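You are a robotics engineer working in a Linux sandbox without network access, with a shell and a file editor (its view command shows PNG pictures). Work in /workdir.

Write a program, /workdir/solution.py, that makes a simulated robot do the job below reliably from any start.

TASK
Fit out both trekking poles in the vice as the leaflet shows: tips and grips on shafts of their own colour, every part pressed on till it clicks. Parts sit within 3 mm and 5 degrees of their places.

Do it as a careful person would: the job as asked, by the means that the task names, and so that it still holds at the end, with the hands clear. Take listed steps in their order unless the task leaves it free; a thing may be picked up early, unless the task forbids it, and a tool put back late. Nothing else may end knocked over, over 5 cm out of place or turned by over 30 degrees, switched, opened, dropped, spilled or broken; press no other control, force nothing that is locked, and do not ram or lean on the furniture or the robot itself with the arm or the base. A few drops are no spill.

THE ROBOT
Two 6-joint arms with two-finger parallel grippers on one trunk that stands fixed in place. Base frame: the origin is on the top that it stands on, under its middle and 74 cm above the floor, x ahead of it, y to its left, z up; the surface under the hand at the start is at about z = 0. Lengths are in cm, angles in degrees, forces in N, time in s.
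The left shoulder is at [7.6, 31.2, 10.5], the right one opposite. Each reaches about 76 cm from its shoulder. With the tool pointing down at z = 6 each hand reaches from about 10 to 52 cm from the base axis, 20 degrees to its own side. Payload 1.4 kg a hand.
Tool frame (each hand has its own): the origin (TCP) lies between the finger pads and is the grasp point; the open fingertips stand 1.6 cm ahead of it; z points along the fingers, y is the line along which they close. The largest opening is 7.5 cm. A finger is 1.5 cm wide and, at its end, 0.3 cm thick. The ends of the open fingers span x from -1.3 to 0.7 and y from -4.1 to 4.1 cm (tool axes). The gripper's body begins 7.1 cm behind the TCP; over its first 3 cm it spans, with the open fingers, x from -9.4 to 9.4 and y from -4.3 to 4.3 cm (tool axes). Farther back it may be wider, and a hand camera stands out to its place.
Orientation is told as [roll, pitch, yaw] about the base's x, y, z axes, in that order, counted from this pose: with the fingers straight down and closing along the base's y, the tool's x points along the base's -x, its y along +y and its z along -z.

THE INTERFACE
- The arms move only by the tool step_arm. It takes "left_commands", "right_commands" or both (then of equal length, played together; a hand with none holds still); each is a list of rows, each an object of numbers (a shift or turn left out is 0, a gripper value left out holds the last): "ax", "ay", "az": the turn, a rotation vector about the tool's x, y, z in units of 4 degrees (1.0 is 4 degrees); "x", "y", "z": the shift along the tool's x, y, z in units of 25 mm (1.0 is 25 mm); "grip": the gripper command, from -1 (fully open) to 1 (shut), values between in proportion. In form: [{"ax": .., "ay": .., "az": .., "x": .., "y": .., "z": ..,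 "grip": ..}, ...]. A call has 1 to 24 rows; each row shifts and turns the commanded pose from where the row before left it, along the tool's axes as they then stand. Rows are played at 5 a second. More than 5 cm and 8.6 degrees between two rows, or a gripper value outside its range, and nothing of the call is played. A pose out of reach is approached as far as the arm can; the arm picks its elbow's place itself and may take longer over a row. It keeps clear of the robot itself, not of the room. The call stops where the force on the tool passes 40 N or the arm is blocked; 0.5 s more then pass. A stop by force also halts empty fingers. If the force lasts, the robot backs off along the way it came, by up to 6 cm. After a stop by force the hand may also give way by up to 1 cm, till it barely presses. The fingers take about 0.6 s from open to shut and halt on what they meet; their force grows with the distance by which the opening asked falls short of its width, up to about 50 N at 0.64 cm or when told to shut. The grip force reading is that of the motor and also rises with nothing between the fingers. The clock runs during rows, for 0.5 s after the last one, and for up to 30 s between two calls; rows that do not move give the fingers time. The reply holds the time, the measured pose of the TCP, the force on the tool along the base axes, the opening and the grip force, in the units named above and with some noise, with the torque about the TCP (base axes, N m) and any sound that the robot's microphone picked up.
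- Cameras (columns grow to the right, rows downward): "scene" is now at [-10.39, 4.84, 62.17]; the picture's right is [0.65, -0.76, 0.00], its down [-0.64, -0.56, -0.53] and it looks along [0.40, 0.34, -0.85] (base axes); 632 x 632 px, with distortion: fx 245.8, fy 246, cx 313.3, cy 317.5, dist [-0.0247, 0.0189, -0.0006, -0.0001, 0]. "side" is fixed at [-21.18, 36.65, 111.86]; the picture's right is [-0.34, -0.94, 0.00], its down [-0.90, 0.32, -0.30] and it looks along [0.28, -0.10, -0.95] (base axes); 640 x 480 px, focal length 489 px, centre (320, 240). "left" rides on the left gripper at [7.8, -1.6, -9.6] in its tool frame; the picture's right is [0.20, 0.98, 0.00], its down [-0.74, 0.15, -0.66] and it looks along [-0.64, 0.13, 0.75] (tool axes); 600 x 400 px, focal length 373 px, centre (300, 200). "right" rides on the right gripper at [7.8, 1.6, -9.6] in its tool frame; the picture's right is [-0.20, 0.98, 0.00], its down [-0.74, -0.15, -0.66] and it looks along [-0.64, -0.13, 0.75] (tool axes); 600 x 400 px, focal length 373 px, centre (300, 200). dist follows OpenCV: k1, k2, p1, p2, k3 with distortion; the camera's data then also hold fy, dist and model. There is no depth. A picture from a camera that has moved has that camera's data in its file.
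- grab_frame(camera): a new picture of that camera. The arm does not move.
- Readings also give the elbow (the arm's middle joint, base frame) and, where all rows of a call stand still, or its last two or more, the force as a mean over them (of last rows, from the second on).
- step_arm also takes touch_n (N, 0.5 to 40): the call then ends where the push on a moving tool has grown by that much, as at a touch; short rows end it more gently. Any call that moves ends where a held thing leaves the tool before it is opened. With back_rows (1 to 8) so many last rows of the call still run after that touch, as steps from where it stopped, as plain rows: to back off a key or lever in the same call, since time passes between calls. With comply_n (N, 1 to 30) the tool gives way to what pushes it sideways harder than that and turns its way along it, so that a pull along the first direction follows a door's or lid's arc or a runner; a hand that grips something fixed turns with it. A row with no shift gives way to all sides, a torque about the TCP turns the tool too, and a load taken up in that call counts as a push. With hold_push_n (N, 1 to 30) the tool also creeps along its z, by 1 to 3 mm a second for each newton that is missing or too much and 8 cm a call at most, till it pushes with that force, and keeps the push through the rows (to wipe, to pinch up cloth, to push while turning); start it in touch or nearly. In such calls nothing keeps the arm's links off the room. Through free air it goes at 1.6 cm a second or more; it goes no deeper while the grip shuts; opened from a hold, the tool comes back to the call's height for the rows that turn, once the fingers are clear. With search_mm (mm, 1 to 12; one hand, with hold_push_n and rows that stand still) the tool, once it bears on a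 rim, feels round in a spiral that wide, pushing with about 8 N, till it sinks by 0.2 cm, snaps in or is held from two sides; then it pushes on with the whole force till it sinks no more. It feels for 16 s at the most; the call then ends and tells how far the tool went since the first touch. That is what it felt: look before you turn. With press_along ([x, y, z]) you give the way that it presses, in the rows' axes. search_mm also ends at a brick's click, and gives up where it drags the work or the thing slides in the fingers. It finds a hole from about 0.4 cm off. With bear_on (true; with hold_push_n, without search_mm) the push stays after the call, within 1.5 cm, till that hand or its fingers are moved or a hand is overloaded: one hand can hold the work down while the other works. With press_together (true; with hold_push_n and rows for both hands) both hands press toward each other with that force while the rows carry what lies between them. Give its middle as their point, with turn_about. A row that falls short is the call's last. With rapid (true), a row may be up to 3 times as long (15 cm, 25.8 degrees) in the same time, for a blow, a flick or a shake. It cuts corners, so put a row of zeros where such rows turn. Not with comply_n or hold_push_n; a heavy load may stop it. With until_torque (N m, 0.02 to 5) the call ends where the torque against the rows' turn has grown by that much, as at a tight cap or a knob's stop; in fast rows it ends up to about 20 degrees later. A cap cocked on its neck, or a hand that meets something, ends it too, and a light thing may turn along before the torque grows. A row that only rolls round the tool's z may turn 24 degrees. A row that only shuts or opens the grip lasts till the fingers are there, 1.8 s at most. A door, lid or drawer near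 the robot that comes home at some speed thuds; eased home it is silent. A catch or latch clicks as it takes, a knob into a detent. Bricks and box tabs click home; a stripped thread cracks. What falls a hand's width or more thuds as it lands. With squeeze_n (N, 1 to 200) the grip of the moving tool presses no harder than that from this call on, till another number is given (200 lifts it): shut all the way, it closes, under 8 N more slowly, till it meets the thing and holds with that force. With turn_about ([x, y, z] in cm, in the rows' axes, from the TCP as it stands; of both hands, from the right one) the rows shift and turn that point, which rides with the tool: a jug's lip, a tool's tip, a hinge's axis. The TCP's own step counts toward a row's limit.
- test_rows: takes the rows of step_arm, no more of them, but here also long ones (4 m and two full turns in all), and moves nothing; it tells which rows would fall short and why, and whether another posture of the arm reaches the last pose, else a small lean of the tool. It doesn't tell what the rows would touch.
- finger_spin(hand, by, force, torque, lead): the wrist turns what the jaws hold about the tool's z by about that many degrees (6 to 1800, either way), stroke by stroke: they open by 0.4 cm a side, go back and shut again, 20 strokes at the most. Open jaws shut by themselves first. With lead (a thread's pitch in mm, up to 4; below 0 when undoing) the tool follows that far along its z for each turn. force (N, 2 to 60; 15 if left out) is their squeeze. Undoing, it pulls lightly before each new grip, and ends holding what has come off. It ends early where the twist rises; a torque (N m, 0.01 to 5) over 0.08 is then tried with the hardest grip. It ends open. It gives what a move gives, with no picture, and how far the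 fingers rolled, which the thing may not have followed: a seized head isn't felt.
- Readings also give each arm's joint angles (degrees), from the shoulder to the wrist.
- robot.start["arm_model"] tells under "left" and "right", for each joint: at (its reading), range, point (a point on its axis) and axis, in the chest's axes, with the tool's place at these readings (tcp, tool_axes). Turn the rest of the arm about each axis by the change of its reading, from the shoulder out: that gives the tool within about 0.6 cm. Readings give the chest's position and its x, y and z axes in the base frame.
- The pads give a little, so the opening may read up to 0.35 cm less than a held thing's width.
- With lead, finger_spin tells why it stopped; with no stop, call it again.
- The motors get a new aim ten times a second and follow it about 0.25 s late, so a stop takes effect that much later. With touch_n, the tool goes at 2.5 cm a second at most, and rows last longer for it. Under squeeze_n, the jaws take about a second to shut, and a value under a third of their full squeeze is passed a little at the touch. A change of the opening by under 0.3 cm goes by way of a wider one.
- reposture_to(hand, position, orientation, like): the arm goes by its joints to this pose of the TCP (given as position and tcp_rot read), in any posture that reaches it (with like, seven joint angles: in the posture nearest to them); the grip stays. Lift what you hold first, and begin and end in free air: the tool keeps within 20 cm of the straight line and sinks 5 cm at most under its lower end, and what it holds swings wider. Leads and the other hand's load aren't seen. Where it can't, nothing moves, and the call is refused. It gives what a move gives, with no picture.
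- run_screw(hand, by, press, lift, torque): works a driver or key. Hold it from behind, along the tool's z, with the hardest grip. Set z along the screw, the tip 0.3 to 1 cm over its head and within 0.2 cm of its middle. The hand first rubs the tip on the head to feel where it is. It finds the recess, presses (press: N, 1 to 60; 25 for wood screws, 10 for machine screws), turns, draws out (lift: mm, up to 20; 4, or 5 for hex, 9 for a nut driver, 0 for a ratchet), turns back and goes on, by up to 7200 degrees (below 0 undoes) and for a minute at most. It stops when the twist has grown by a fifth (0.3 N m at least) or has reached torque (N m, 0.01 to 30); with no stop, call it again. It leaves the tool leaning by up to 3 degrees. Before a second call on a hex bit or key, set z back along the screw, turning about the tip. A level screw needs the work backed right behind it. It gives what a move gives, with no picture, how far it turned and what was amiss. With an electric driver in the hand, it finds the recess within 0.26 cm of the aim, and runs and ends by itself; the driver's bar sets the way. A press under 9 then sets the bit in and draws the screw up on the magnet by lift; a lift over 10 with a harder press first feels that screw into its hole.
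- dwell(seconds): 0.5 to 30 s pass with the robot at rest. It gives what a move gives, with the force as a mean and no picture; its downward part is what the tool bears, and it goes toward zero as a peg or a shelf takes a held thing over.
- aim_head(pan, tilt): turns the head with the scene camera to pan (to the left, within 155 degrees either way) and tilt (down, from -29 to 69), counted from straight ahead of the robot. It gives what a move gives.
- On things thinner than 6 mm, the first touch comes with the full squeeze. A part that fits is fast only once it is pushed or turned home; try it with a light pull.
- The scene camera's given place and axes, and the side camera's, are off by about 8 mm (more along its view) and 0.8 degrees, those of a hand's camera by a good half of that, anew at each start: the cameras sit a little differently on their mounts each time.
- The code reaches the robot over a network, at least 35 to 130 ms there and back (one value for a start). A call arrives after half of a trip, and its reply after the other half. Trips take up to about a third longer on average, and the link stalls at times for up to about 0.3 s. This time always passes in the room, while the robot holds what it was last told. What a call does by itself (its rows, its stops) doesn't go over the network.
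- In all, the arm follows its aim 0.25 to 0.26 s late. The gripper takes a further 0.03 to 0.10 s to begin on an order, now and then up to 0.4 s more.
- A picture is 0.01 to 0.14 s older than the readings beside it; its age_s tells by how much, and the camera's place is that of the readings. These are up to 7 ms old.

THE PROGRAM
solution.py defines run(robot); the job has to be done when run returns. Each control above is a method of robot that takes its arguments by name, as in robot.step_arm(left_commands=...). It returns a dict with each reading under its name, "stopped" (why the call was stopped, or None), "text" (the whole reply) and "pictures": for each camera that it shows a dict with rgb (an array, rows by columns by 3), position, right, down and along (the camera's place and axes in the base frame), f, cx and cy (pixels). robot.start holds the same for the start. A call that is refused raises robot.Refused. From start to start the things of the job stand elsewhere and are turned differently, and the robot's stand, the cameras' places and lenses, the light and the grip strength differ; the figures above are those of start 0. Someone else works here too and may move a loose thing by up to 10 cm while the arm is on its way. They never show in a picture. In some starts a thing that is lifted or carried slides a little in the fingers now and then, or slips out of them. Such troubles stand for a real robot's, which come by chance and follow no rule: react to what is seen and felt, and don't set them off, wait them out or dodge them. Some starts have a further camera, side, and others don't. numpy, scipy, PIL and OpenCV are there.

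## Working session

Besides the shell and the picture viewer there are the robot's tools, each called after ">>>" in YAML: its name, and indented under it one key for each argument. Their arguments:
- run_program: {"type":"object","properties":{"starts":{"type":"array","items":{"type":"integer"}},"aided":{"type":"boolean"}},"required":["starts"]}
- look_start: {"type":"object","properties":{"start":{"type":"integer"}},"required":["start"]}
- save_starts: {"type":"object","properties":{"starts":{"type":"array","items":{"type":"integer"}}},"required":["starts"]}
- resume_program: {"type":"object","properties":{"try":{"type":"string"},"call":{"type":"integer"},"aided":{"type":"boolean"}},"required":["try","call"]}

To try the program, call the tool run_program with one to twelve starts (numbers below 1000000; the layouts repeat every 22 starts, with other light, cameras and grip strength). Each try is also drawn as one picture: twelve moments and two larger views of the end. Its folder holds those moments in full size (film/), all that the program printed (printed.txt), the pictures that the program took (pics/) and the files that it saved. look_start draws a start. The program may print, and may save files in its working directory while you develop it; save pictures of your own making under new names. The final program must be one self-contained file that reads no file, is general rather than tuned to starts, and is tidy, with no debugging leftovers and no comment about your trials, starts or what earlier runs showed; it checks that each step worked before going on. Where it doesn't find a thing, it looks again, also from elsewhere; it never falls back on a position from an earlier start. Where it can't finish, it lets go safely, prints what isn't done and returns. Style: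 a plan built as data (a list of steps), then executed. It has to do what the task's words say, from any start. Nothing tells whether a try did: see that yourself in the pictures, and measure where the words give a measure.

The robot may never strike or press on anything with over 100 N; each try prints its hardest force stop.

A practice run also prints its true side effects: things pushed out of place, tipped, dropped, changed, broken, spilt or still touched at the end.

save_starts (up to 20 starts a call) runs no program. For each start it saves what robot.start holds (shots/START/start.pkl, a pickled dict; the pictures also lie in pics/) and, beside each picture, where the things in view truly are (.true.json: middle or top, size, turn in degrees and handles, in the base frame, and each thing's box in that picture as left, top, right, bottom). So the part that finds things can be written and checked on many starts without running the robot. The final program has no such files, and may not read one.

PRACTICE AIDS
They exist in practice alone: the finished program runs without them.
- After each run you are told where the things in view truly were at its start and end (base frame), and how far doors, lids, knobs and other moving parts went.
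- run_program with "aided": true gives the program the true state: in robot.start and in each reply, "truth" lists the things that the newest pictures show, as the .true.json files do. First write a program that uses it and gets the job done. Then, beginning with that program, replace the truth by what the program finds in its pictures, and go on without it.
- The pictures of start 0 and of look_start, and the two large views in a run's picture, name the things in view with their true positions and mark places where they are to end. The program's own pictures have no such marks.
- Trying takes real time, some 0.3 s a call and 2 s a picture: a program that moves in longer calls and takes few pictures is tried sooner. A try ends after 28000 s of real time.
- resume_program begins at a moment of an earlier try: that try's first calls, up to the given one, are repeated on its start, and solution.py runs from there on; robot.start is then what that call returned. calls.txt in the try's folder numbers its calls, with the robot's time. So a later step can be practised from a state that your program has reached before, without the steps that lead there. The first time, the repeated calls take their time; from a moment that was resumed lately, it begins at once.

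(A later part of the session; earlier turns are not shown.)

```bash
cd /workdir; ls; ls src dev; wc -l src/*.py dev/*.py; cat src/p1_geometry.py src/p2_solids.py
```

```text
dev
pics
runs
shots
solution.py
src
start0
dev:
base.py
bundle.py
calfinger.py
calworld.py
coarse.py
crop.py
dbg.py
errfit.py
errs.py
fake.py
finger.pkl
kin_check.py
layouts.pkl
ld.py
look0.py
m0.png
m1.png
ov.py
refit.py
shapes0.py
sheet.py
shots.py
show.py
src_v1
t_belief.py
t_body.py
t_coarse.py
t_crop.py
t_find.py
t_match.py
t_plan.py
t_prof.py
t_self.py
t_self2.py
t_tones.py
tab.py
tones.py
tri.py
vis.py
x1.py
x2.py
x3.py
x4.py
xlib.py
y1.py
y2.py

src:
p1_geometry.py
p2_solids.py
p3_bench.py
p4_pictures.py
p5_belief.py
p6_arm.py
p7_job.py
   161 src/p1_geometry.py
   116 src/p2_solids.py
    79 src/p3_bench.py
   200 src/p4_pictures.py
   147 src/p5_belief.py
   196 src/p6_arm.py
   192 src/p7_job.py
    84 dev/base.py
    65 dev/bundle.py
    68 dev/calfinger.py
    95 dev/calworld.py
    72 dev/coarse.py
    21 dev/crop.py
    73 dev/dbg.py
    27 dev/errfit.py
    10 dev/errs.py
    21 dev/fake.py
    12 dev/kin_check.py
     5 dev/ld.py
    22 dev/look0.py
    14 dev/ov.py
    22 dev/refit.py
    33 dev/shapes0.py
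    15 dev/sheet.py
    15 dev/shots.py
     6 dev/show.py
    22 dev/t_belief.py
    13 dev/t_body.py
    16 dev/t_coarse.py
    14 dev/t_crop.py
     9 dev/t_find.py
    14 dev/t_match.py
    33 dev/t_plan.py
    37 dev/t_prof.py
    18 dev/t_self.py
    39 dev/t_self2.py
    21 dev/t_tones.py
    12 dev/tab.py
    28 dev/tones.py
    23 dev/tri.py
   256 dev/vis.py
    19 dev/x1.py
    44 dev/x2.py
    14 dev/x3.py
    20 dev/x4.py
    61 dev/xlib.py
    37 dev/y1.py
    15 dev/y2.py
  2536 total
"""Fits out the two trekking poles in the vice.

The arm next to the vice does the whole job. Its readings are too coarse for a press fit, so each
picture of its hand camera is matched against a solid model of the bench. A Kalman filter keeps what
the pictures tell: the arm's errors, where the vice and the boards stand, and how a part sits in the
fingers. Lengths are in cm and angles in degrees; rotation vectors are in radians.
"""
import functools
import heapq
import itertools
import math
from dataclasses import dataclass

import cv2
import numpy as np
from scipy.spatial import ConvexHull


class Trouble(Exception):
    """A step has not worked."""


# ---------------------------------------------------------------- poses, as 4 x 4 matrices

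DOWN = np.diag([-1.0, 1.0, -1.0, 1.0])
UP = np.array([0.0, 0.0, 1.0])


def shift(x=0.0, y=0.0, z=0.0):
    T = np.eye(4)
    T[:3, 3] = x, y, z
    return T


def turn(axis, angle):
    i, j = {'x': (1, 2), 'y': (2, 0), 'z': (0, 1)}[axis]
    T = np.eye(4)
    T[i, i] = T[j, j] = math.cos(math.radians(angle))
    T[j, i] = math.sin(math.radians(angle))
    T[i, j] = -T[j, i]
    return T


def standing(x, y, yaw):
    return shift(x, y) @ turn('z', yaw)


def pointing(position, yaw, lean):
    """A tool pose with the fingers down, their tips leaning out toward yaw."""
    return shift(*position) @ turn('z', yaw) @ turn('y', -lean) @ DOWN


def inverse(T):
    U = np.eye(4)
    U[:3, :3] = T[:3, :3].T
    U[:3, 3] = -T[:3, 3] @ T[:3, :3]
    return U


def nudge(T, step):
    """T, shifted by step[:3] and turned about its own origin by step[3:]."""
    U = np.eye(4)
    U[:3, :3] = cv2.Rodrigues(np.array(step[3:], float))[0] @ T[:3, :3]
    U[:3, 3] = T[:3, 3] + step[:3]
    return U


def between(A, B):
    """The step that nudges A onto B."""
    R = B[:3, :3] @ A[:3, :3].T
    axis = np.array([R[2, 1] - R[1, 2], R[0, 2] - R[2, 0], R[1, 0] - R[0, 1]])
    size = math.sqrt(axis @ axis) + 1e-15
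    return np.concatenate([B[:3, 3] - A[:3, 3], axis * math.atan2(size, np.trace(R) - 1) / size])


def apart(A, B):
    """The distance and the angle between two poses."""
    step = between(A, B)
    return np.linalg.norm(step[:3]), math.degrees(np.linalg.norm(step[3:]))


def moved(T, points):
    return np.asarray(points, float) @ T[:3, :3].T + T[:3, 3]


def unit(v):
    return v / (np.linalg.norm(v, axis=-1, keepdims=True) + 1e-12)


def bearing(v):
    return math.degrees(math.atan2(v[1], v[0]))


def grid(*axes):
    return np.array(list(itertools.product(*axes)), float)


def spread(x, y, z, roll, pitch, yaw):
    """Standard deviations of a pose."""
    return np.r_[x, y, z, np.radians([roll, pitch, yaw])]


# ---------------------------------------------------------------- the arm's joints

class Linkage:
    """The nominal kinematics of one arm."""

    LIMITS = np.array([[-148, 173], [-88, 118], [2, 175], [-88, 88], [2, 178], [-118, 118]], float)
    HOME = np.array([0, 25, 72.5, 82.5, 90, 0], float)
    SHOULDER, UPPER, FORE, DROP, HAND = (2.0, 0, 10.5), 26.4, (24.5, 0, 6.0), 7.4, (4.4, 0, 16.63)

    def __init__(self, side):
        self.sign = 1 if side == 'left' else -1
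        self.base = np.array([6.0, 30.0 * self.sign, 0.0])

    def links(self, q):
        """The frames of the column, the upper arm, the forearm, the wrist and the tool."""
        column = shift(*self.base) @ turn('z', -self.sign * q[0])
        upper = column @ shift(*self.SHOULDER) @ turn('y', q[1])
        fore = upper @ shift(z=self.UPPER) @ turn('y', q[2] - 90)
        wrist = fore @ shift(*self.FORE) @ turn('y', q[3] - 90)
        hand = wrist @ shift(z=-self.DROP) @ turn('x', self.sign * (q[4] - 90)) @ turn('z', self.sign * q[5])
        return [column, upper, fore, wrist, hand @ DOWN @ shift(*self.HAND)]

    def joints(self, T):
        """The joint angles for a tool pose, or None where the arm is too short."""
        wrist = moved(T, np.negative(self.HAND)) - self.base
        swing = bearing(wrist)
        M = turn('z', -swing) @ T @ DOWN
        pitch = math.atan2(M[0, 2], M[2, 2])
        out = math.hypot(wrist[0], wrist[1]) - self.SHOULDER[0] + self.DROP * math.sin(pitch)
        high = wrist[2] - self.SHOULDER[2] + self.DROP * math.cos(pitch)
        span = math.hypot(out, high)
        cos = (self.UPPER ** 2 + span ** 2 - np.dot(self.FORE, self.FORE)) / (2 * self.UPPER * span)
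        if abs(cos) > 1:
            return None
        upper = math.atan2(out, high) - math.acos(cos)
        fore = math.atan2(out - self.UPPER * math.sin(upper), high - self.UPPER * math.cos(upper))
        fore += math.atan2(self.FORE[2], self.FORE[0])
        wag = math.asin(np.clip(-M[1, 2], -1, 1))
        return np.degrees([-self.sign * math.radians(swing), upper, fore - upper, pitch + math.pi - fore,
                           math.pi / 2 + self.sign * wag, self.sign * math.atan2(M[1, 0], M[1, 1])])

    def leeway(self, q):
        """How far the joints are from their ends."""
        return -99 if q is None else min((q - self.LIMITS[:, 0]).min(), (self.LIMITS[:, 1] - q).min())

    def play(self, q, errors):
        """How far the real joints are from their readings: errors[:6] are offsets, errors[6:9] tell the sag."""
        upper, fore, wrist = np.radians(np.cumsum(q[1:4] - (0, 90, 90)))
        moments = [0.3 * self.UPPER * math.sin(upper), 0.2 * (self.FORE[0] * math.cos(fore) + self.FORE[2] * math.sin(fore)),
                   -1.67 * math.sin(wrist)]
        return errors[:6] + np.array([0, *errors[6:9] * np.cumsum(moments[::-1])[::-1], 0, 0])

    def stand(self, errors):
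        """How the real arm stands: errors[9:11] tilt it, errors[11:] shift it."""
        return shift(*self.base + errors[11:]) @ turn('x', errors[9]) @ turn('y', errors[10]) @ shift(*-self.base)

    def bent(self, q, errors):
        """The links of the real arm."""
        return list(self.stand(errors) @ self.links(q + self.play(q, errors)))


# ---------------------------------------------------------------- solids

PAINTS = {'table': (228, 196, 146), 'board': (138, 93, 60), 'vice': (107, 113, 117), 'paper': (240, 225, 200),
          'red': (200, 42, 30), 'blue': (42, 82, 145), 'steel': (225, 212, 190), 'black': (42, 40, 37),
          'grey': (92, 90, 84), 'robot': (80, 71, 60)}
PAINT = {name: i for i, name in enumerate(PAINTS)}
RGB = np.array(list(PAINTS.values()), float)


class Turned:
    """A solid of revolution about z, from knots (radius, height[, paint of the band that follows])."""

    def __init__(self, paint, *knots):
        self.knots = np.array([k[:2] for k in knots], float)
        self.paint = np.array([PAINT[k[2] if len(k) > 2 else paint] for k in knots[:-1]])
        step = np.diff(self.knots, axis=0)
        self.length = np.hypot(*step.T)
        self.normal = np.c_[step[:, 1], -step[:, 0]] / self.length[:, None]
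        self.top = self.knots[:, 1].max()
        self.middle = np.array([0, 0, self.top / 2])
        self.bound = np.hypot(self.knots[:, 0], self.knots[:, 1] - self.top / 2).max()
        rings = np.concatenate([np.linspace(a, b, math.ceil(n / 1.2), endpoint=False)
                                for a, b, n in zip(self.knots, self.knots[1:], self.length)])
        self.cloud = np.array([(r * math.cos(a), r * math.sin(a), z)
                               for r, z in rings for a in np.arange(0, 2 * math.pi, 1 / max(r, 0.7))])

    def hit(self, eye, rays):
        """Distance, paint and normal where rays from the eye first meet the solid."""
        (r0, z0), (dr, dz) = self.knots[:-1].T, np.diff(self.knots, axis=0).T
        flat = np.abs(dz) < 1e-4
        slope = dr / np.where(flat, 1, dz)
        at_eye, rate = r0 + slope * (eye[2] - z0), slope * rays[:, 2:]
        a = (rays[:, :2] ** 2).sum(1)[:, None] - rate ** 2
        b = (rays[:, :2] @ eye[:2])[:, None] - at_eye * rate
        c = eye[:2] @ eye[:2] - at_eye ** 2
        with np.errstate(invalid='ignore', divide='ignore'):
            t = np.where(flat, (z0 - eye[2]) / rays[:, 2:], (-b - np.sign(dz) * np.sqrt(b * b - a * c)) / a)
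            r = np.hypot(eye[0] + t * rays[:, :1], eye[1] + t * rays[:, 1:2])
            share = np.where(flat, (r - r0) / dr, (eye[2] + t * rays[:, 2:] - z0) / dz)
            t = np.where((share >= 0) & (share <= 1) & (t > 0), t, np.inf)
        band, t = t.argmin(1), t.min(1)
        out = unit(eye[:2] + np.where(np.isfinite(t), t, 0)[:, None] * rays[:, :2])
        return t, self.paint[band], np.c_[out * self.normal[band, :1], self.normal[band, 1]]

    def edges(self, eye, gap):
        """Points and tangents of the outline, the creases and the borders of paints, as the eye sees them."""
        away, facing = math.hypot(eye[0], eye[1]) + 1e-9, math.atan2(eye[1], eye[0])
        with np.errstate(invalid='ignore', divide='ignore'):
            cos = (self.normal * (self.knots[:-1] - [0, eye[2]])).sum(1) / (self.normal[:, 0] * away)
        found = []
        for i in np.flatnonzero(np.abs(cos) < 1):
            n = max(1, round(self.length[i] / gap))
            found += [(i + (k + 0.5) / n, facing + sign * math.acos(cos[i]), 1) for k in range(n) for sign in (-1, 1)]
        for i in range(1, len(self.knots) - 1):
            (r, z), below, above = self.knots[i], self.normal[i - 1], self.normal[i]
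            n = max(8, round(2 * math.pi * r / gap))
            angles = 2 * math.pi * (np.arange(n) + 0.5) / n
            view = np.c_[away * np.cos(angles) - r, np.full(n, eye[2] - z)]
            lower, upper = view @ below > 0, view @ above > 0
            seen = (lower != upper) & (below[0] * above[1] > below[1] * above[0])
            if self.paint[i] != self.paint[i - 1] or below @ above < 0.3:
                seen |= lower & upper
            found += [(i, facing + angle, 0) for angle in angles[seen]]
        place, angle, upright = np.array(found).T
        i = place.astype(int)
        step = self.knots[i + 1] - self.knots[i]
        r, z = (self.knots[i] + (place - i)[:, None] * step).T
        c, s = np.cos(angle), np.sin(angle)
        along = np.where(upright[:, None], np.c_[step[:, 0] * c, step[:, 0] * s, step[:, 1]], np.c_[-s, c, 0 * c])
        return np.c_[r * c, r * s, z], unit(along)


class Block:
    """A convex solid, from its corners."""

    def __init__(self, paint, corners):
        self.corners, self.paint = np.array(corners, float), PAINT[paint]
        hull = ConvexHull(self.corners)
        self.planes = hull.equations
        self.faces = np.unique(self.planes.round(5), axis=0)
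        low, high = self.corners.min(0), self.corners.max(0)
        self.middle = (low + high) / 2
        self.bound = np.linalg.norm(self.corners - self.middle, axis=1).max()
        self.ridges = [(*self.corners[np.delete(hull.simplices[f], j)], f, g)
                       for f, near in enumerate(hull.neighbors) for j, g in enumerate(near)
                       if f < g and self.planes[f, :3] @ self.planes[g, :3] < 0.99999]
        cloud = grid(*(np.linspace(a, b, math.ceil((b - a) / 2) + 1) for a, b in zip(low, high)))
        self.cloud = cloud[(self.gap(cloud) < 0.3) & (self.gap(cloud + 2 * UP) > 0.3)]

    def gap(self, points):
        """How far points lie outside, at least."""
        return (self.faces[:, :3] @ points.T + self.faces[:, 3:]).max(0)

    def hit(self, eye, rays):
        rate = rays @ self.planes[:, :3].T
        t = -(self.planes[:, :3] @ eye + self.planes[:, 3]) / np.where(rate == 0, 1e-12, rate)
        enter = np.where(rate < 0, t, -np.inf)
        near, far = enter.max(1), np.where(rate >= 0, t, np.inf).min(1)
        return (np.where((near < far) & (near > 0), near, np.inf), np.full(len(rays), self.paint),
                self.planes[enter.argmax(1), :3])

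    def edges(self, eye, gap):
        front = self.planes[:, :3] @ eye + self.planes[:, 3] > 0
        points, along = [], []
        for a, b, f, g in self.ridges:
            if front[f] != front[g] or (front[f] and self.planes[f, :3] @ self.planes[g, :3] < 0.3):
                n = max(1, round(np.linalg.norm(b - a) / gap / 2))
                points.append(a + np.outer((np.arange(n) + 0.5) / n, b - a))
                along.append(np.tile(unit(b - a), (n, 1)))
        return np.concatenate(points), np.concatenate(along)


def box(paint, xs, ys, zs):
    return Block(paint, grid(xs, ys, zs))
```

```bash
cd /workdir; cat src/p3_bench.py src/p4_pictures.py
```

```text
# ---------------------------------------------------------------- what stands on the bench

@dataclass
class Thing:
    shape: object
    frame: str
    at: np.ndarray


COLOURS = ('red', 'blue')
VICE_TOP, STUB_TOP, BOARD_TOP = 3.2, 7.5, 1.0
STUBS = {('red', 'thin'): 13.5, ('red', 'thick'): 4.5, ('blue', 'thin'): -4.5, ('blue', 'thick'): -13.5}
PEGS = {'tip': (-1, -3), 'basket': (4.5, 3), 'foot': (-2, 3), 'grip': (5.5, -3), 'cap': (-6.8, -0.5)}


def part_shapes(colour):
    return {
        'tip': Turned(colour, (0, 0), (1.13, 0), (1.13, 1.11), (0.8, 1.11), (0.8, 2.74), (0.52, 4.67),
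                      (0.49, 6.59), (0.22, 6.59, 'black'), (0.22, 7.16, 'black'), (0, 7.16)),
        'basket': Turned('black', (0.82, 0), (1.25, 0), (2.51, 0.84), (2.52, 1.22), (1.25, 0.7), (1.25, 1.6),
                         (0.82, 1.6), (0.82, 0)),
        'foot': Turned('grey', (0, 0), (0.92, 0), (1.11, 2.19), (1.27, 2.39), (1.27, 3.32), (1.09, 3.61), (0, 3.61)),
        'grip': Turned(colour, (0, 0), (1.7, 0), (1.83, 0.22), (1.8, 0.66), (1.46, 1.8), (1.5, 3.41), (1.59, 5.93),
                       (1.54, 7.49), (1.4, 9.44), (1.65, 10.99), (0.79, 10.99), (0.79, 11.78), (0.65, 11.9), (0, 11.9)),
        'cap': Turned('black', (0, 0), (1.65, 0), (1.77, 0.24), (1.78, 1.18), (1.56, 1.6), (1.02, 1.86), (0, 2.01))}


def stub_shape(colour, r):
    return Turned(colour, (0, 0), (r + 0.4, 0), (r + 0.4, 0.2), (r, 0.2), (r, 2.57, 'steel'), (r, 4.16, 'steel'),
                  (r - 0.13, 4.31, 'steel'), (0, 4.31))


def peg_place(colour, kind):
    x, y = PEGS[kind]
    return shift(x, y if colour == 'red' else -y, BOARD_TOP)


def bench():
    """All things by name, each in the frame that carries it."""
    leaflet = [(x, y, z) for x, z in ((-9.65, 0), (5, 26.5), (9.65, 0)) for y in (-21, 21)]
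    things = {'vice bar': Thing(box('vice', (-2.37, 2.37), (-17.95, 17.95), (0, VICE_TOP)), 'vice', shift()),
              'leaflet stand': Thing(Block('paper', leaflet), 'leaflet', shift()),
              'head post': Thing(Turned('robot', (0, 0), (5.5, 0), (5.5, 3), (2.2, 4), (2.2, 45), (0, 45)), 'base', shift())}
    for (colour, size), y in STUBS.items():
        things[f'{colour} {size} stub'] = Thing(stub_shape(colour, 0.59 if size == 'thin' else 0.89), 'vice', shift(0, y, VICE_TOP))
    for colour in COLOURS:
        things[f'{colour} board'] = Thing(box('board', (-9.44, 9.44), (-6.42, 6.42), (0, BOARD_TOP)), colour, shift())
        for kind, shape in part_shapes(colour).items():
            things[f'{colour} {kind}'] = Thing(shape, colour, peg_place(colour, kind))
    return things


class Body:
    """The solids of one arm."""

    # sections of a finger: z, front x, back x, inner y, outer y
    FINGER = [(1.58, 0.69, -0.53, 0, 0.28), (-1.03, 0.67, -2.76, 0.065, 0.755), (-4.35, 0.7, -5.84, 0.305, 2.11),
              (-6.2, 0.9, -8.7, 0.4, 2.3)]

    def __init__(self, sign):
        self.fingers = []
        for way in (1, -1):
            rings = [[(x, way * y, s[0]) for x in s[1:3] for y in s[3:]] for s in self.FINGER]
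            self.fingers += [(Block('robot', a + b), way) for a, b in zip(rings, rings[1:])]
        self.rail = box('robot', (-9.4, 0.95), (-4.3, 4.3), (-10, -6.2))
        stalk = np.r_[grid((-1.5,), (-0.5, 0.5), (-14, -13)), grid((8,), (-0.5, 0.5), (-11, -10)) - (0, 1.7 * sign, 0)]
        self.hand = [self.rail, box('robot', (-7.4, -1.4), (-3, 3), (-20, -10)), Block('robot', stalk),
                     box('robot', (6.9, 10.1), (-1.4 - 1.75 * sign, 1.4 - 1.75 * sign), (-12.1, -8.9))]
        self.column = Turned('robot', (0, 0), (4.1, 0), (4.1, 14), (0, 14))
        self.links = {'upper': Block('robot', np.r_[grid((-1.2, 1.2), (-3.4, 3.4), (-3, 29.4)), grid((-3, 3), (-3.4, 3.4), (-1.2, 27.6))]),
                      'fore': box('robot', (-3.3, 27.5), (-4, 4), (1.5, 9))}
        # points on what the hand may meet of its own arm, by frame
        self.own = {'base': grid((3, 6, 9), np.linspace(-6.7, 6.7, 7) + 30 * sign, (0, 2, 4, 6)),
                    'column': self.column.cloud, 'upper': grid((0.5,), np.linspace(-4, 4, 5), np.arange(0, 25, 1.5))}

    def finger_solids(self, tool, opening):
        return [(block, tool @ shift(y=way * opening / 2)) for block, way in self.fingers]


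# ---------------------------------------------------------------- pictures

TONE = np.array([[0.3, 0.3, 0.3], [0.71, 0.0, -0.71], [0.41, -0.82, 0.41]], np.float32)
# How bright a round part (first row) and what lies behind it may be: the hand shades neither, the one or the other.
LIGHTS = np.array([[1.0, 0.4, 1.15], [1.0, 0.8, 0.5]])


def tone(rgb):
    """Log brightness and two log colour ratios; differences of these do not depend on the light."""
    return np.log(np.asarray(rgb, np.float32) + 14) @ TONE.T


def sample(image, uv):
    where = (uv - 0.5).astype(np.float32).reshape(len(uv), -1, 2)
    return cv2.remap(image, where, None, cv2.INTER_LINEAR, borderMode=cv2.BORDER_REPLICATE).reshape(*uv.shape[:-1], -1)


def likeness(step, wants):
    """1 where a step of tone is one of those wanted, 0 where there is none or another."""
    best, whole = 0, (step * step).sum(-1)
    for want in np.moveaxis(np.float32(wants), -2, 0):
        size = np.maximum((want * want).sum(-1), 0.03)
        gain = (step * want).sum(-1) / size
        across = np.maximum(whole - gain * gain * size, 0) / (size * np.maximum(gain, 0.6) ** 2 + 0.02)
        best = np.maximum(best, np.clip(gain / 0.6, 0, 1) * np.clip(1 - 1.6 * across, 0, 1))
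    return best


def keep(table, rows):
    return {key: column[rows] for key, column in table.items()}


def cast(solids, eye, rays):
    """What rays meet among solids [(shape, pose)] and the table: distance, index, paint and shaded colour."""
    depth = np.where(rays[:, 2] < -1e-3, -eye[2] / np.minimum(rays[:, 2], -1e-3), 1e4)
    who, paint, rise = np.full(len(rays), -1), np.zeros(len(rays), int), np.ones(len(rays))
    for index, (shape, T) in enumerate(solids):
        to = moved(T, shape.middle) - eye
        near = np.flatnonzero(to @ to - (rays @ to) ** 2 < shape.bound ** 2)
        if len(near):
            t, paints, normals = shape.hit(moved(inverse(T), eye), rays[near] @ T[:3, :3])
            first = t < depth[near]
            near = near[first]
            depth[near], who[near], paint[near], rise[near] = t[first], index, paints[first], normals[first] @ T[2, :3]
    return depth, who, paint, RGB[paint] * (0.75 + 0.25 * rise[:, None])


class Picture:
    """A picture with its lens. Poses of cameras have x to the right, y down and z along the view."""

    def __init__(self, reply, name):
        shot, self.camera = reply['pictures'][name], f'{name} camera'
        self.rgb = cv2.GaussianBlur(shot['rgb'].astype(np.float32), (0, 0), 0.6)
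        self.tones, self.blurred = tone(self.rgb), {}
        self.size = np.array(self.rgb.shape[1::-1])
        self.focal, self.centre = np.array([shot['f'], shot.get('fy', shot['f'])]), np.array([shot['cx'], shot['cy']])
        self.distortion = shot.get('dist', np.zeros(5))
        self.given = shift(*shot['position'])
        u, _, vt = np.linalg.svd(np.c_[shot['right'], shot['down'], shot['along']])
        self.given[:3, :3] = u @ vt

    def project(self, camera, points):
        """The pixels of points; those behind the camera fall far outside."""
        X = moved(inverse(camera), points)
        x, y = np.moveaxis(X[..., :2] / np.maximum(X[..., 2:], 1e-3), -1, 0)
        k1, k2, p1, p2, k3 = self.distortion
        r2 = np.minimum(x * x + y * y, 4)
        gain = 1 + r2 * (k1 + r2 * (k2 + r2 * k3))
        x, y = x * gain + 2 * p1 * x * y + p2 * (r2 + 2 * x * x), y * gain + p1 * (r2 + 2 * y * y) + 2 * p2 * x * y
        return np.stack([x, y], -1) * self.focal + self.centre

    def shows(self, uv, border=3):
        return ((uv > border) & (uv < self.size - border)).all(-1)

    def rays(self, camera, uv):
        return unit(np.c_[(uv - self.centre) / self.focal, np.ones(len(uv))]) @ camera[:3, :3].T

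    def flow(self, camera, points):
        """How the pixels of points move as these shift and turn about the camera."""
        X = moved(inverse(camera), points)
        J = np.zeros((len(points), 2, 3))
        J[:, 0, 0] = J[:, 1, 1] = 1
        J[:, :, 2] = -X[:, :2] / X[:, 2:]
        J = J * (self.focal / X[:, 2:])[..., None] @ camera[:3, :3].T
        return np.concatenate([J, np.cross((points - camera[:3, 3])[:, None], J)], -1)

    def outline(self, camera, solids, wanted, spacing=4.0):
        """The edges of the wanted solids that should show, each with its step of tone in the three lights."""
        eye, found = camera[:3, 3], [(np.zeros(0, int), np.zeros((0, 3)), np.zeros((0, 3)))]
        for index in wanted:
            shape, T = solids[index]
            gap = spacing * max(np.linalg.norm(moved(T, shape.middle) - eye), 8) / self.focal[0]
            points, along = shape.edges(moved(inverse(T), eye), gap)
            found.append((np.full(len(points), index), moved(T, points), along @ T[:3, :3].T))
        e = dict(zip(('who', 'point', 'along'), map(np.concatenate, zip(*found))))
        e['uv'] = self.project(camera, e['point'])
        e = keep(e, self.shows(e['uv']))
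        e['normal'] = unit(self.project(camera, e['point'] + 0.01 * e['along']) - e['uv'])[:, ::-1] * [1, -1]
        distance = np.linalg.norm(e['point'] - eye, axis=1)
        seen = cast(solids, eye, unit(e['point'] - eye))[0] > distance - 0.25
        own, tones, paints = np.zeros(len(seen), bool), [], []
        for side in (-1.3, 1.3):
            depth, who, paint, colour = cast(solids, eye, self.rays(camera, e['uv'] + side * e['normal']))
            mine = who == e['who']
            own |= mine
            seen &= (depth > distance - np.where(mine, 1.2, 0.3)) | (who < 0)
            seen &= mine | (paint != PAINT['robot'])
            tones.append(tone(colour[:, None] * np.where(mine[:, None], *LIGHTS[:, None])[..., None]))
            paints.append(paint)
        e['want'] = tones[1] - tones[0]
        flat = np.array([isinstance(solids[index][0], Block) for index in e['who']], bool)
        e['want'][flat] = e['want'][flat, :1]
        return keep(e, seen & own & (paints[0] != paints[1]) & (np.linalg.norm(e['want'][:, 0], axis=1) > 0.16))

    def agreement(self, edges, uv, blur):
        """How well the edges would match, were they at uv (candidates by edges by 2)."""
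        if blur not in self.blurred:
            self.blurred[blur] = cv2.GaussianBlur(self.tones, (0, 0), blur)
        image, off = self.blurred[blur], edges['normal'] * (1.3 * blur + 0.7)
        return likeness(sample(image, uv + off) - sample(image, uv - off), 0.8 * edges['want']).mean(1)

    def locate(self, edges, reach):
        """The offset of each edge along its normal, and how well it matches there."""
        s = np.arange(-2 * reach - 8, 2 * reach + 9) / 2
        at = edges['uv'][:, None] + s[:, None] * edges['normal'][:, None]
        aside = 0.8 * edges['normal'][:, None, ::-1] * [1, -1]
        rgb = (sample(self.rgb, at + aside) + sample(self.rgb, at - aside)) / 2
        tones, step, s = tone(rgb), rgb[:, 8:] - rgb[:, :-8], s[4:-4]
        slope = ((rgb[:, 5:-3] - rgb[:, 3:-5]) * unit(step)).sum(-1)
        crisp = np.clip(slope / (0.22 * np.linalg.norm(step, axis=-1) + 1), 0, 1)
        match = crisp * likeness(tones[:, 8:] - tones[:, :-8], edges['want'][:, None]) * (np.abs(s) <= reach + 0.5)
        match[:, 1:-1] *= (slope[:, 1:-1] >= slope[:, :-2]) & (slope[:, 1:-1] > slope[:, 2:])
        rows, best = np.arange(len(match)), (match * np.exp(-0.5 * (s / reach) ** 2)).argmax(1).clip(1, len(s) - 2)
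        a, b, c = (slope[rows, best + k] for k in (-1, 0, 1))
        return s[best] + np.clip((a - c) / np.minimum(a - 2 * b + c, -1e-6), -1, 1) / 4, match[rows, best]


# ---------------------------------------------------------------- finding things from afar, by their colours

SHADES = {'table': (0, 0, 0), 'board': (-0.62, 0.18, 0.05), 'vice': (-0.5, -0.35, 0.04), 'red': (-0.66, 0.6, 0.44),
          'blue': (-0.58, -0.92, 0.04), 'paper': (0.2, -0.19, 0.03), 'dark': (-1.15, -0.27, 0.05)}
CELL = 0.5


def shade_maps(tones, table):
    """For each shade a map of where it shows. The shades count from the table's tone, the mode of `table`."""
    wood = table[(table[:, 1] > 0.12) & (table[:, 2] < 0)]
    mode = np.median(wood if len(wood) > 20 else table, 0)
    for _ in range(4):
        near = table[np.linalg.norm((table - mode) * [0.5, 1, 1], axis=1) < 0.09]
        mode = near.mean(0) if len(near) else mode
    off = np.stack([(((tones - mode - np.float32(s)) * np.float32([0.45, 1, 1])) ** 2).sum(-1) for s in SHADES.values()])
    nearest = off.argmin(0)
    return {name: np.float32((nearest == i) & (off[i] < (0.45 if name in COLOURS else 0.17) ** 2))
            for i, name in enumerate(SHADES)}


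def stencil(frame, kinds):
    """How a frame with these kinds of parts looks from afar: [(shade, height, points on that level, weight)]."""
    if frame == 'vice':
        along = np.arange(-16, 17, 2)
        return [('vice', 3, grid((-1.8, 1.8), along), 1.5), ('table', 0, grid((7,), along), 0.5),
                ('red', 3.6, grid((0,), (13.5, 4.5)), 0.5), ('blue', 3.6, grid((0,), (-13.5, -4.5)), 0.5)]
    if frame == 'leaflet':
        across = np.arange(-20, 21, 2.5)
        return ([('paper', z, grid((-9.6 + 0.55 * z,), across), 0.4) for z in (1, 4, 8, 13, 19, 25)]
                + [('table', z, grid((-9.6 + 0.55 * z,), (-22.5, 22.5)), 0.2) for z in (1, 4, 8)]
                + [('table', 0, grid((-11,), across), 1.0)])
    rim = np.r_[grid((-8.7, 8.7), np.arange(-5.7, 6, 1.9)), grid(np.arange(-7, 8, 2), (-5.7, 5.7))]
    marks = {'tip': [(frame, 2.5)], 'basket': [('dark', 2)], 'foot': [], 'cap': [('dark', 2)],
             'grip': [(frame, z) for z in (3, 6, 9, 12)]}
    return ([('board', 1, rim, 2.0), ('board', 1, grid((-4.5, 1.5), (-4, 0, 4)), 0.5), ('table', 0.5, rim * (1.22, 1.32), 1.5)]
            + [(shade, z, peg_place(frame, kind)[None, :2, 3], 0.25) for kind in kinds for shade, z in marks[kind]])


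def find(picture, camera, layers, area, yaws):
    """Where in the area (x0, x1, y0, y1) a stencil fits best: x, y, yaw and a score from 0 to 1."""
    pad = math.ceil(max(np.hypot(*points.T).max() for _, _, points, _ in layers) / CELL) + 1
    xs, ys = (np.arange(round(a / CELL) - pad, round(b / CELL) + pad) * CELL for a, b in (area[:2], area[2:]))
    plane = np.stack(np.meshgrid(xs, ys, [0.0], indexing='ij'), -1)[:, :, 0]
    top = picture.project(camera, grid(np.arange(0, 36, 1.5), np.arange(-70, 70, 1.5), (0,)))
    top = top[picture.shows(top)]
    if len(top) < 20:
        return 0, 0, 0, 0
    shades = shade_maps(picture.tones, sample(picture.tones, top[:, None])[:, 0])
    levels = []
    for shade, z, _, _ in layers:
        uv = np.float32(picture.project(camera, plane + z * UP).clip(-9, 999) - 0.5)
        levels.append(cv2.GaussianBlur(cv2.remap(shades[shade], uv, None, cv2.INTER_LINEAR, borderValue=0.3), (0, 0), 0.9))
    n, m, best = len(xs) - 2 * pad, len(ys) - 2 * pad, (-np.inf,)
    for yaw in yaws:
        score = 0
        for level, (_, _, points, weight) in zip(levels, layers):
            cells = np.rint(points @ turn('z', yaw)[:2, :2].T / CELL).astype(int) + pad
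            score = score + weight * np.log(0.2 + 0.8 * sum(level[i:i + n, j:j + m] for i, j in cells) / len(cells))
        i, j = np.unravel_index(score.argmax(), score.shape)
        best = max(best, (score[i, j], xs[i + pad], ys[j + pad], yaw))
    return (*best[1:], math.exp(best[0] / sum(layer[3] for layer in layers)))
```

```bash
cd /workdir; cat src/p5_belief.py
```

```text
# ---------------------------------------------------------------- what is known, and how well

SIDES = ('left', 'right')


class Belief:
    """A Kalman filter over the errors of both arms and the poses of the frames that carry things.

    The frames 'left' and 'right' are the tools; 'part' carries the part in work.
    """

    SLOTS = {name: slice(6 * i, 6 * i + 6)
             for i, name in enumerate((*SIDES, 'left camera', 'right camera', 'vice', *COLOURS, 'leaflet', 'part'))}
    ERRORS = {'left': slice(54, 68), 'right': slice(68, 82)}
    # A tool strays this much from its arm's model, and strays anew as the joints travel.
    STRAY = spread(0.06, 0.06, 0.06, 0.2, 0.2, 0.2)

    def __init__(self):
        self.things, self.random = bench(), np.random.default_rng(0)
        self.x, self.P, self.rests, self.arms = np.zeros(82), np.zeros((82, 82)), {}, {}

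    def add_arm(self, arm):
        self.arms[arm.side], slot = arm, self.ERRORS[arm.side]
        mean = np.array([0, 0.4, 0, 2, 0, 0, 0.05, 0.05, 0.7, 0, -1, 0, 0, 0])
        deviations = np.array([0.4, 0.6, 0.6, 2.3, 1.4, 2.8, 0.1, 0.1, 0.6, 0.5, 0.6, 0.7, 0.7, 0.5])
        # The readings are trimmed to be about right at the arm's home, which ties the shift to the other errors.
        home = lambda errors: arm.linkage.bent(Linkage.HOME, errors)[-1][:3, 3]
        tie = np.eye(14)
        tie[11:, :11] = np.transpose([home(np.zeros(14)) - home(step) for step in np.eye(14)[:11]])
        self.x[slot], self.P[slot, slot] = tie @ mean, tie @ np.diag(deviations ** 2) @ tie.T
        self.loosen(arm.side, self.STRAY)
        self.attach(f'{arm.side} camera', arm.side, arm.mount, spread(0.45, 0.35, 0.5, 0.4, 0.4, 0.4))

    def loosen(self, frame, deviations):
        slot = self.SLOTS[frame]
        self.P[slot, slot] += np.diag(np.square(deviations))

    def attach(self, frame, parent, rest, deviations):
        """Start a frame afresh, at a pose in its parent."""
        slot = self.SLOTS[frame]
        self.rests[frame] = parent, rest
        self.x[slot] = self.P[slot] = self.P[:, slot] = 0
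        self.loosen(frame, deviations)

    def forget_stray(self, side, travel):
        """Allow for the joints of an arm having travelled so many degrees."""
        slot, kept = self.SLOTS[side], 0.95 * math.exp(-travel / 25)
        self.x[slot] *= kept
        self.P[slot] *= kept
        self.P[:, slot] *= kept
        self.loosen(side, self.STRAY * math.sqrt(1 - kept ** 2))

    def links(self, side, q, x=None):
        """The true poses of an arm's links when its joints read q."""
        x = self.x if x is None else x
        links = self.arms[side].linkage.bent(q, x[self.ERRORS[side]])
        return dict(zip(('column', 'upper', 'fore'), links), tool=nudge(links[-1], x[self.SLOTS[side]]), base=shift())

    def pose(self, name, x=None):
        """The true pose of a thing or a frame."""
        x = self.x if x is None else x
        if name in self.things:
            return self.pose(self.things[name].frame, x) @ self.things[name].at
        if name in self.rests:
            parent, rest = self.rests[name]
            return self.pose(parent, x) @ nudge(rest, x[self.SLOTS[name]])
        return self.links(name, self.arms[name].q, x)['tool'] if name in SIDES else shift()

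    def joints_for(self, side, tool):
        """What the joints read when the tool is truly there; None if it cannot get there."""
        linkage, errors = self.arms[side].linkage, self.x[self.ERRORS[side]]
        true = linkage.joints(inverse(linkage.stand(errors)) @ nudge(tool, -self.x[self.SLOTS[side]]))
        if true is None:
            return None
        q = true - linkage.play(true - linkage.play(true, errors), errors)
        return q if linkage.leeway(q) > 0.5 else None

    def solids(self):
        """All things whose place is known, by name, as (shape, pose)."""
        frames = {name: self.pose(name) for name in ('base', *self.rests)}
        return {name: (thing.shape, frames[thing.frame] @ thing.at) for name, thing in self.things.items() if thing.frame in frames}

    def edges(self, picture, frame):
        """The edges that a frame should show, and how their pixels move with it."""
        solids, camera = self.solids(), self.pose(picture.camera)
        names = [name for name, thing in self.things.items() if thing.frame == frame]
        for side, arm in self.arms.items():
            links = self.links(side, arm.q)
            solids.update({f'{side} finger {i}': solid for i, solid in enumerate(arm.body.finger_solids(links['tool'], arm.opening))})
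            solids.update({f'{side} rail': (arm.body.rail, links['tool']), f'{side} column': (arm.body.column, links['column'])})
            names += [f'{side} finger {i}' for i in (0, 1, 3, 4) if side == frame]
        e = picture.outline(camera, list(solids.values()), [list(solids).index(name) for name in names])
        e['name'] = np.array(list(solids))[e['who']]
        e['flow'] = picture.flow(camera, e['point'])
        return e

    def sway(self, picture, frame):
        """How a frame shifts and turns about the camera with each number of the state."""
        seen = lambda x: inverse(self.pose(picture.camera, x)) @ self.pose(frame, x)
        camera, back = self.pose(picture.camera), inverse(seen(self.x))
        steps = [camera @ seen(self.x + 1e-4 * step) @ back for step in np.eye(len(self.x))]
        return np.transpose([between(camera, step) for step in steps]) / 1e-4

    def search(self, picture, e, sway, trust):
        """Move the state to where the edges fit best, by sampling what is uncertain about them."""
        values, vectors = np.linalg.eigh(self.P)
        root = vectors * np.sqrt(np.maximum(values, 0)) * trust
        e = keep(e, self.random.permutation(len(e['uv']))[:200])
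        _, sizes, ways = np.linalg.svd(e['flow'].reshape(-1, 6) @ sway @ root, full_matrices=False)
        sizes = sizes[:6] / math.sqrt(len(e['uv']))
        if sizes[0] < 2.5:
            return
        root = root @ ways[:6].T
        pixels = e['flow'].reshape(-1, 6) @ sway @ root
        mean, cov, count = np.zeros(6), np.eye(6), int(np.clip(np.prod(1 + sizes / 4) * 12, 500, 20000))
        for blur in (5, 4, 3, 2.5, 1.5):
            tries = self.random.multivariate_normal(mean, cov, count)
            score = picture.agreement(e, e['uv'] + (tries @ pixels.T).reshape(count, -1, 2), blur)
            best = tries[np.argsort(0.004 * (tries ** 2).sum(1) - score)[:30]]
            mean, cov, count = best.mean(0), np.cov(best.T) * 1.6, max(500, count // 4)
        self.x = self.x + root @ best[:10].mean(0)

    def fit(self, picture, frame, least=0.55):
        """Learn from the edges of a frame. Returns the share that matches, by thing; nothing if they do not fit."""
        before, sway = self.x, self.sway(picture, frame)
        for stage, reach in enumerate((None, None, 6, 4, 3, 2)):
            e = self.edges(picture, frame)
            if len(e['uv']) < 25:
                break
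            if reach is None:
                self.search(picture, e, sway, 0.3 ** stage)
                continue
            offset, match = picture.locate(e, reach)
            J = np.einsum('ni,nij->nj', e['normal'], e['flow']) @ sway
            weight = match / (1 + (2 * offset / reach) ** 2) ** 2 / 4
            told = J.T @ (J * weight[:, None])
            P = self.P @ np.linalg.inv(np.eye(len(told)) + told @ self.P)
            self.x = before + P @ (J.T @ (weight * offset) + told @ (self.x - before))
        else:
            good = (match > 0.3) & (np.abs(offset) < 1.8)
            if good.mean() >= least:
                self.P = (P + P.T) / 2
                return {name: good[e['name'] == name].mean() for name in set(e['name'])}
        self.x = before
        return {}
```

```bash
cd /workdir; cat src/p6_arm.py
```

```text
# ---------------------------------------------------------------- moving the arm

class Arm:
    """One arm, steered in true poses."""

    def __init__(self, robot, side, belief):
        self.robot, self.side, self.belief, self.reply = robot, side, belief, robot.start
        self.linkage = Linkage(side)
        self.body = Body(self.linkage.sign)
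        self.q, self.opening = self.linkage.joints(self.reading()), self.read('gripper_width')
        self.mount = inverse(self.reading()) @ Picture(robot.start, side).given
        self.load, self.clicks, self.tuned = None, 0, False
        belief.add_arm(self)

    def read(self, name):
        return self.reply[f'{self.side}_{name}']

    def reading(self):
        roll, pitch, yaw = self.read('tcp_rot')
        return shift(*self.read('position')) @ turn('z', yaw) @ turn('y', pitch) @ turn('x', roll) @ DOWN

    def tool(self):
        return self.belief.pose(self.side)

    def joints_for(self, tool):
        return self.belief.joints_for(self.side, tool)

    def facing(self, point):
        return bearing(point - self.linkage.base)

    def note(self, reply, reading):
        q = self.linkage.joints(reading)
        self.belief.forget_stray(self.side, np.abs(q - self.q).max())
        self.q, self.opening = q, self.read('gripper_width')
        self.clicks += 'snap' in str(reply.get('heard'))

    def photo(self):
        reply = self.robot.grab_frame(camera=self.side)
        picture = Picture(reply, self.side)
        self.note(reply, picture.given @ inverse(self.mount))
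        return picture

    def play(self, rows, **options):
        self.reply = self.robot.step_arm(**{self.side + '_commands': rows}, **options)
        self.note(self.reply, self.reading())
        return self.reply['stopped']

    def rows(self, path):
        """The rows that lead through a list of joint angles."""
        poses = [self.linkage.links(q)[-1] for q in path]
        steps = [between(shift(), inverse(a) @ b) / spread(2.5, 2.5, 2.5, 4, 4, 4) for a, b in zip(poses, poses[1:])]
        return [dict(zip(('x', 'y', 'z', 'ax', 'ay', 'az'), map(float, step))) for step in steps]

    def sweep(self, q0, q1, pace):
        """Joint angles evenly from q0 to q1, at most pace cm or twice as many degrees apart."""
        poses = [self.linkage.links(q)[-1] for q in np.linspace(q0, q1, 7)]
        distance, angle = np.max([apart(a, b) for a, b in zip(poses, poses[1:])], 0) * 6
        return np.linspace(q0, q1, math.ceil(max(distance, angle / 2, 1e-3) / pace) + 1)

    def glide(self, goal, pace=2.4, **options):
        """Move the joints to the goal, starting and ending gently."""
        start = self.q
        count = len(self.sweep(start, goal, pace))
        stops = np.linspace(start, goal, math.ceil(count / 23) + 1)
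        for a, b in zip(stops, stops[1:]):
            shares = (1 - np.cos(np.linspace(0, math.pi, math.ceil(count / (len(stops) - 1)) + 2))) / 2
            stopped = self.play(self.rows([a + (b - a) * s for s in shares]), **options)
            if stopped:
                raise Trouble(f'the arm was stopped: {stopped}')

    def line(self, tool, pace):
        """Joint angles along a straight line to a true pose."""
        start = self.tool()
        distance, angle = apart(start, tool)
        shares = np.linspace(0, 1, min(24, math.ceil(max(distance, angle / 2, 1e-3) / pace)) + 1)
        path = [self.joints_for(nudge(start, between(start, tool) * s)) for s in shares[1:]]
        if any(q is None for q in path):
            raise Trouble('a pose is out of reach')
        return [self.q] + path

    def slide(self, tool, pace=0.8):
        stopped = self.play(self.rows(self.line(tool, pace)))
        if stopped:
            raise Trouble(f'the arm was stopped: {stopped}')

    def open_to(self, width):
        self.play([{'grip': float(np.clip(1 - width / 3.75, -1, 1))}])

    def obstacles(self, but=()):
        """Points on everything that the arm must keep off."""
        other = self.belief.arms[SIDES[self.side == 'left']]
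        links = self.belief.links(other.side, other.q)
        return np.concatenate([moved(T, shape.cloud) for name, (shape, T) in self.belief.solids().items()
                               if name not in but and not (self.load and self.belief.things[name].frame == 'part')]
                              + [moved(links[name], points) for name, points in other.body.own.items()])

    def room(self, q, cloud, opening=None):
        """The least gaps: from the hand with its load to a cloud of points and to its own arm, and from the arm to the cloud."""
        body, links = self.body, self.belief.links(self.side, q)
        hand = body.finger_solids(shift(), opening or self.opening) + [(block, shift()) for block in body.hand]
        hand += [(self.load, self.belief.rests['part'][1])] if self.load else []
        gaps = []
        for points in (cloud, np.concatenate([moved(links[name], own) for name, own in body.own.items()])):
            near = moved(inverse(links['tool']), points)
            near = near[(np.abs(near + (0, 0, 4)) < (16, 10, 20)).all(1)]
            gaps.append(min(block.gap(moved(inverse(T), near)).min(initial=5) for block, T in hand))
        return np.array(gaps + [min(block.gap(moved(inverse(links[name]), cloud)).min() for name, block in body.links.items())])

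    def options(self, candidates, cloud, opening=None, wanted=2.0):
        """Of candidates (cost, true tool poses, choice), those that the arm can follow: (cost, joint angles, choice).

        They come cheapest first; it adds to the cost to be near a joint's end or nearer than wanted to anything.
        """
        queue = [(cost, n, False, poses, choice) for n, (cost, poses, choice) in enumerate(candidates)]
        heapq.heapify(queue)
        while queue:
            cost, n, checked, path, choice = heapq.heappop(queue)
            if checked:
                yield cost, path, choice
                continue
            path = [self.joints_for(T) for T in path]
            leeway = min(map(self.linkage.leeway, path))
            if leeway > 2:
                shares = np.min([self.room(q, cloud, opening) for q in path], 0) / (wanted, 2.2, 1.2)
                cost += np.maximum(0, 1 - shares) ** 2 @ (40, 15, 15)
                cost += max(0, 6 - leeway) + max(0, 35 - min(q[2] for q in path)) / 4
                if shares.min() > 0.12:
                    heapq.heappush(queue, (cost, n, True, path, choice))

    def first_allowed(self, options, tries=8):
        """The first of the options that the robot itself does not refuse, or None."""
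        return next((option for option in itertools.islice(options, tries) if self.allowed(*option[1])), None)

    def raised(self, q, height, reach=(0, 99)):
        """Joint angles with the tool at least so high and drawn within reach, leaning no more than it must."""
        tool = self.linkage.links(q)[-1]
        out = tool[:2, 3] - self.linkage.base[:2]
        spot = np.r_[self.linkage.base[:2] + unit(out) * np.clip(np.linalg.norm(out), *reach), max(height, tool[2, 3])]
        if np.linalg.norm(spot - tool[:3, 3]) < 0.5:
            return q
        yaw, tilt = bearing(tool[:3, 1]) - 90, math.degrees(math.atan2(-tool[2, 0], -tool[2, 2]))
        for share, lean in itertools.product((1, 0.5, 0), (0, 3, 6, 10, -5, 15, 20, -10, 25, 30, -20, 40, 50, -30, 60, -45, 75, 90)):
            twist = (yaw - bearing(out) + 180) % 360 - 180
            lifted = self.linkage.joints(pointing(spot, bearing(out) + share * twist, tilt + lean))
            if self.linkage.leeway(lifted) > 3:
                return lifted
        return q

    def route(self, start, goal):
        """The stops of a way from start to goal that keeps off everything, as low as that allows."""
        cloud, tools = self.obstacles(), [self.linkage.links(q)[-1] for q in (start, goal)]
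        rooms = [np.maximum(self.room(q, cloud) - 0.2, 0.1) for q in (start, goal)]

        @functools.cache
        def share(*q):
            """How much there is of the room wanted; near its ends the way may be as tight as these are."""
            tool = self.linkage.links(q)[-1]
            wanted = [(2.5, 2.0, 1.2)] + [room + 0.08 * apart(end, tool)[0] for end, room in zip(tools, rooms)]
            return min(1, (self.room(np.array(q), cloud) / np.min(wanted, 0)).min())

        def clear(stops, least):
            return all(share(*q) >= least for a, b in zip(stops, stops[1:]) for q in self.sweep(a, b, 1.5)[1:-1])

        ways = [[start, goal]]
        for height, reach in itertools.product(range(10, 32, 3), ((13, 99), (15, 18))):
            ups = [[q, self.raised(q, min(height, tool[2, 3] + 7)), self.raised(q, height, reach)] for q, tool in zip((start, goal), tools)]
            ways.append(ups[0] + ups[1][::-1])
        for least, stops in itertools.product((1, 0.8, 0.6, 0.4), ways):
            if clear(stops, least):
                for i in range(len(stops) - 2, 0, -1):
                    if clear([stops[i - 1], stops[i + 1]], least):
                        del stops[i]
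                return stops
        raise Trouble('there is no clear way')

    def travel(self, goal):
        if goal is None:
            raise Trouble('a pose is out of reach')
        for stop in self.route(self.q, goal)[1:]:
            self.glide(stop)

    def rest(self):
        """Joint angles with the hand high up and off to its own side."""
        yaw = 55 * self.linkage.sign
        return self.linkage.joints(pointing(moved(standing(*self.linkage.base[:2], yaw), (19, 0, 22)), yaw, 15))

    def allowed(self, *path):
        """Whether the robot would follow these joint angles, coming from high above, with a little to spare."""
        last = self.linkage.links(path[-1])[-1]
        nearer = self.linkage.joints(shift(*unit((self.linkage.base - last[:3, 3]) * (1, 1, 0)) * 0.5) @ last)
        stops = [self.q, self.raised(self.q, 22, (15, 99)), self.raised(path[0], 22, (15, 99)), path[0]]
        way = [q for a, b, n in zip(stops, stops[1:], (4, 9, 4)) for q in np.linspace(a, b, n, endpoint=False)]
        reply = self.robot.test_rows(**{self.side + '_commands': self.rows([*way, *path, nearer])})
        return 'short' not in reply['text']
```

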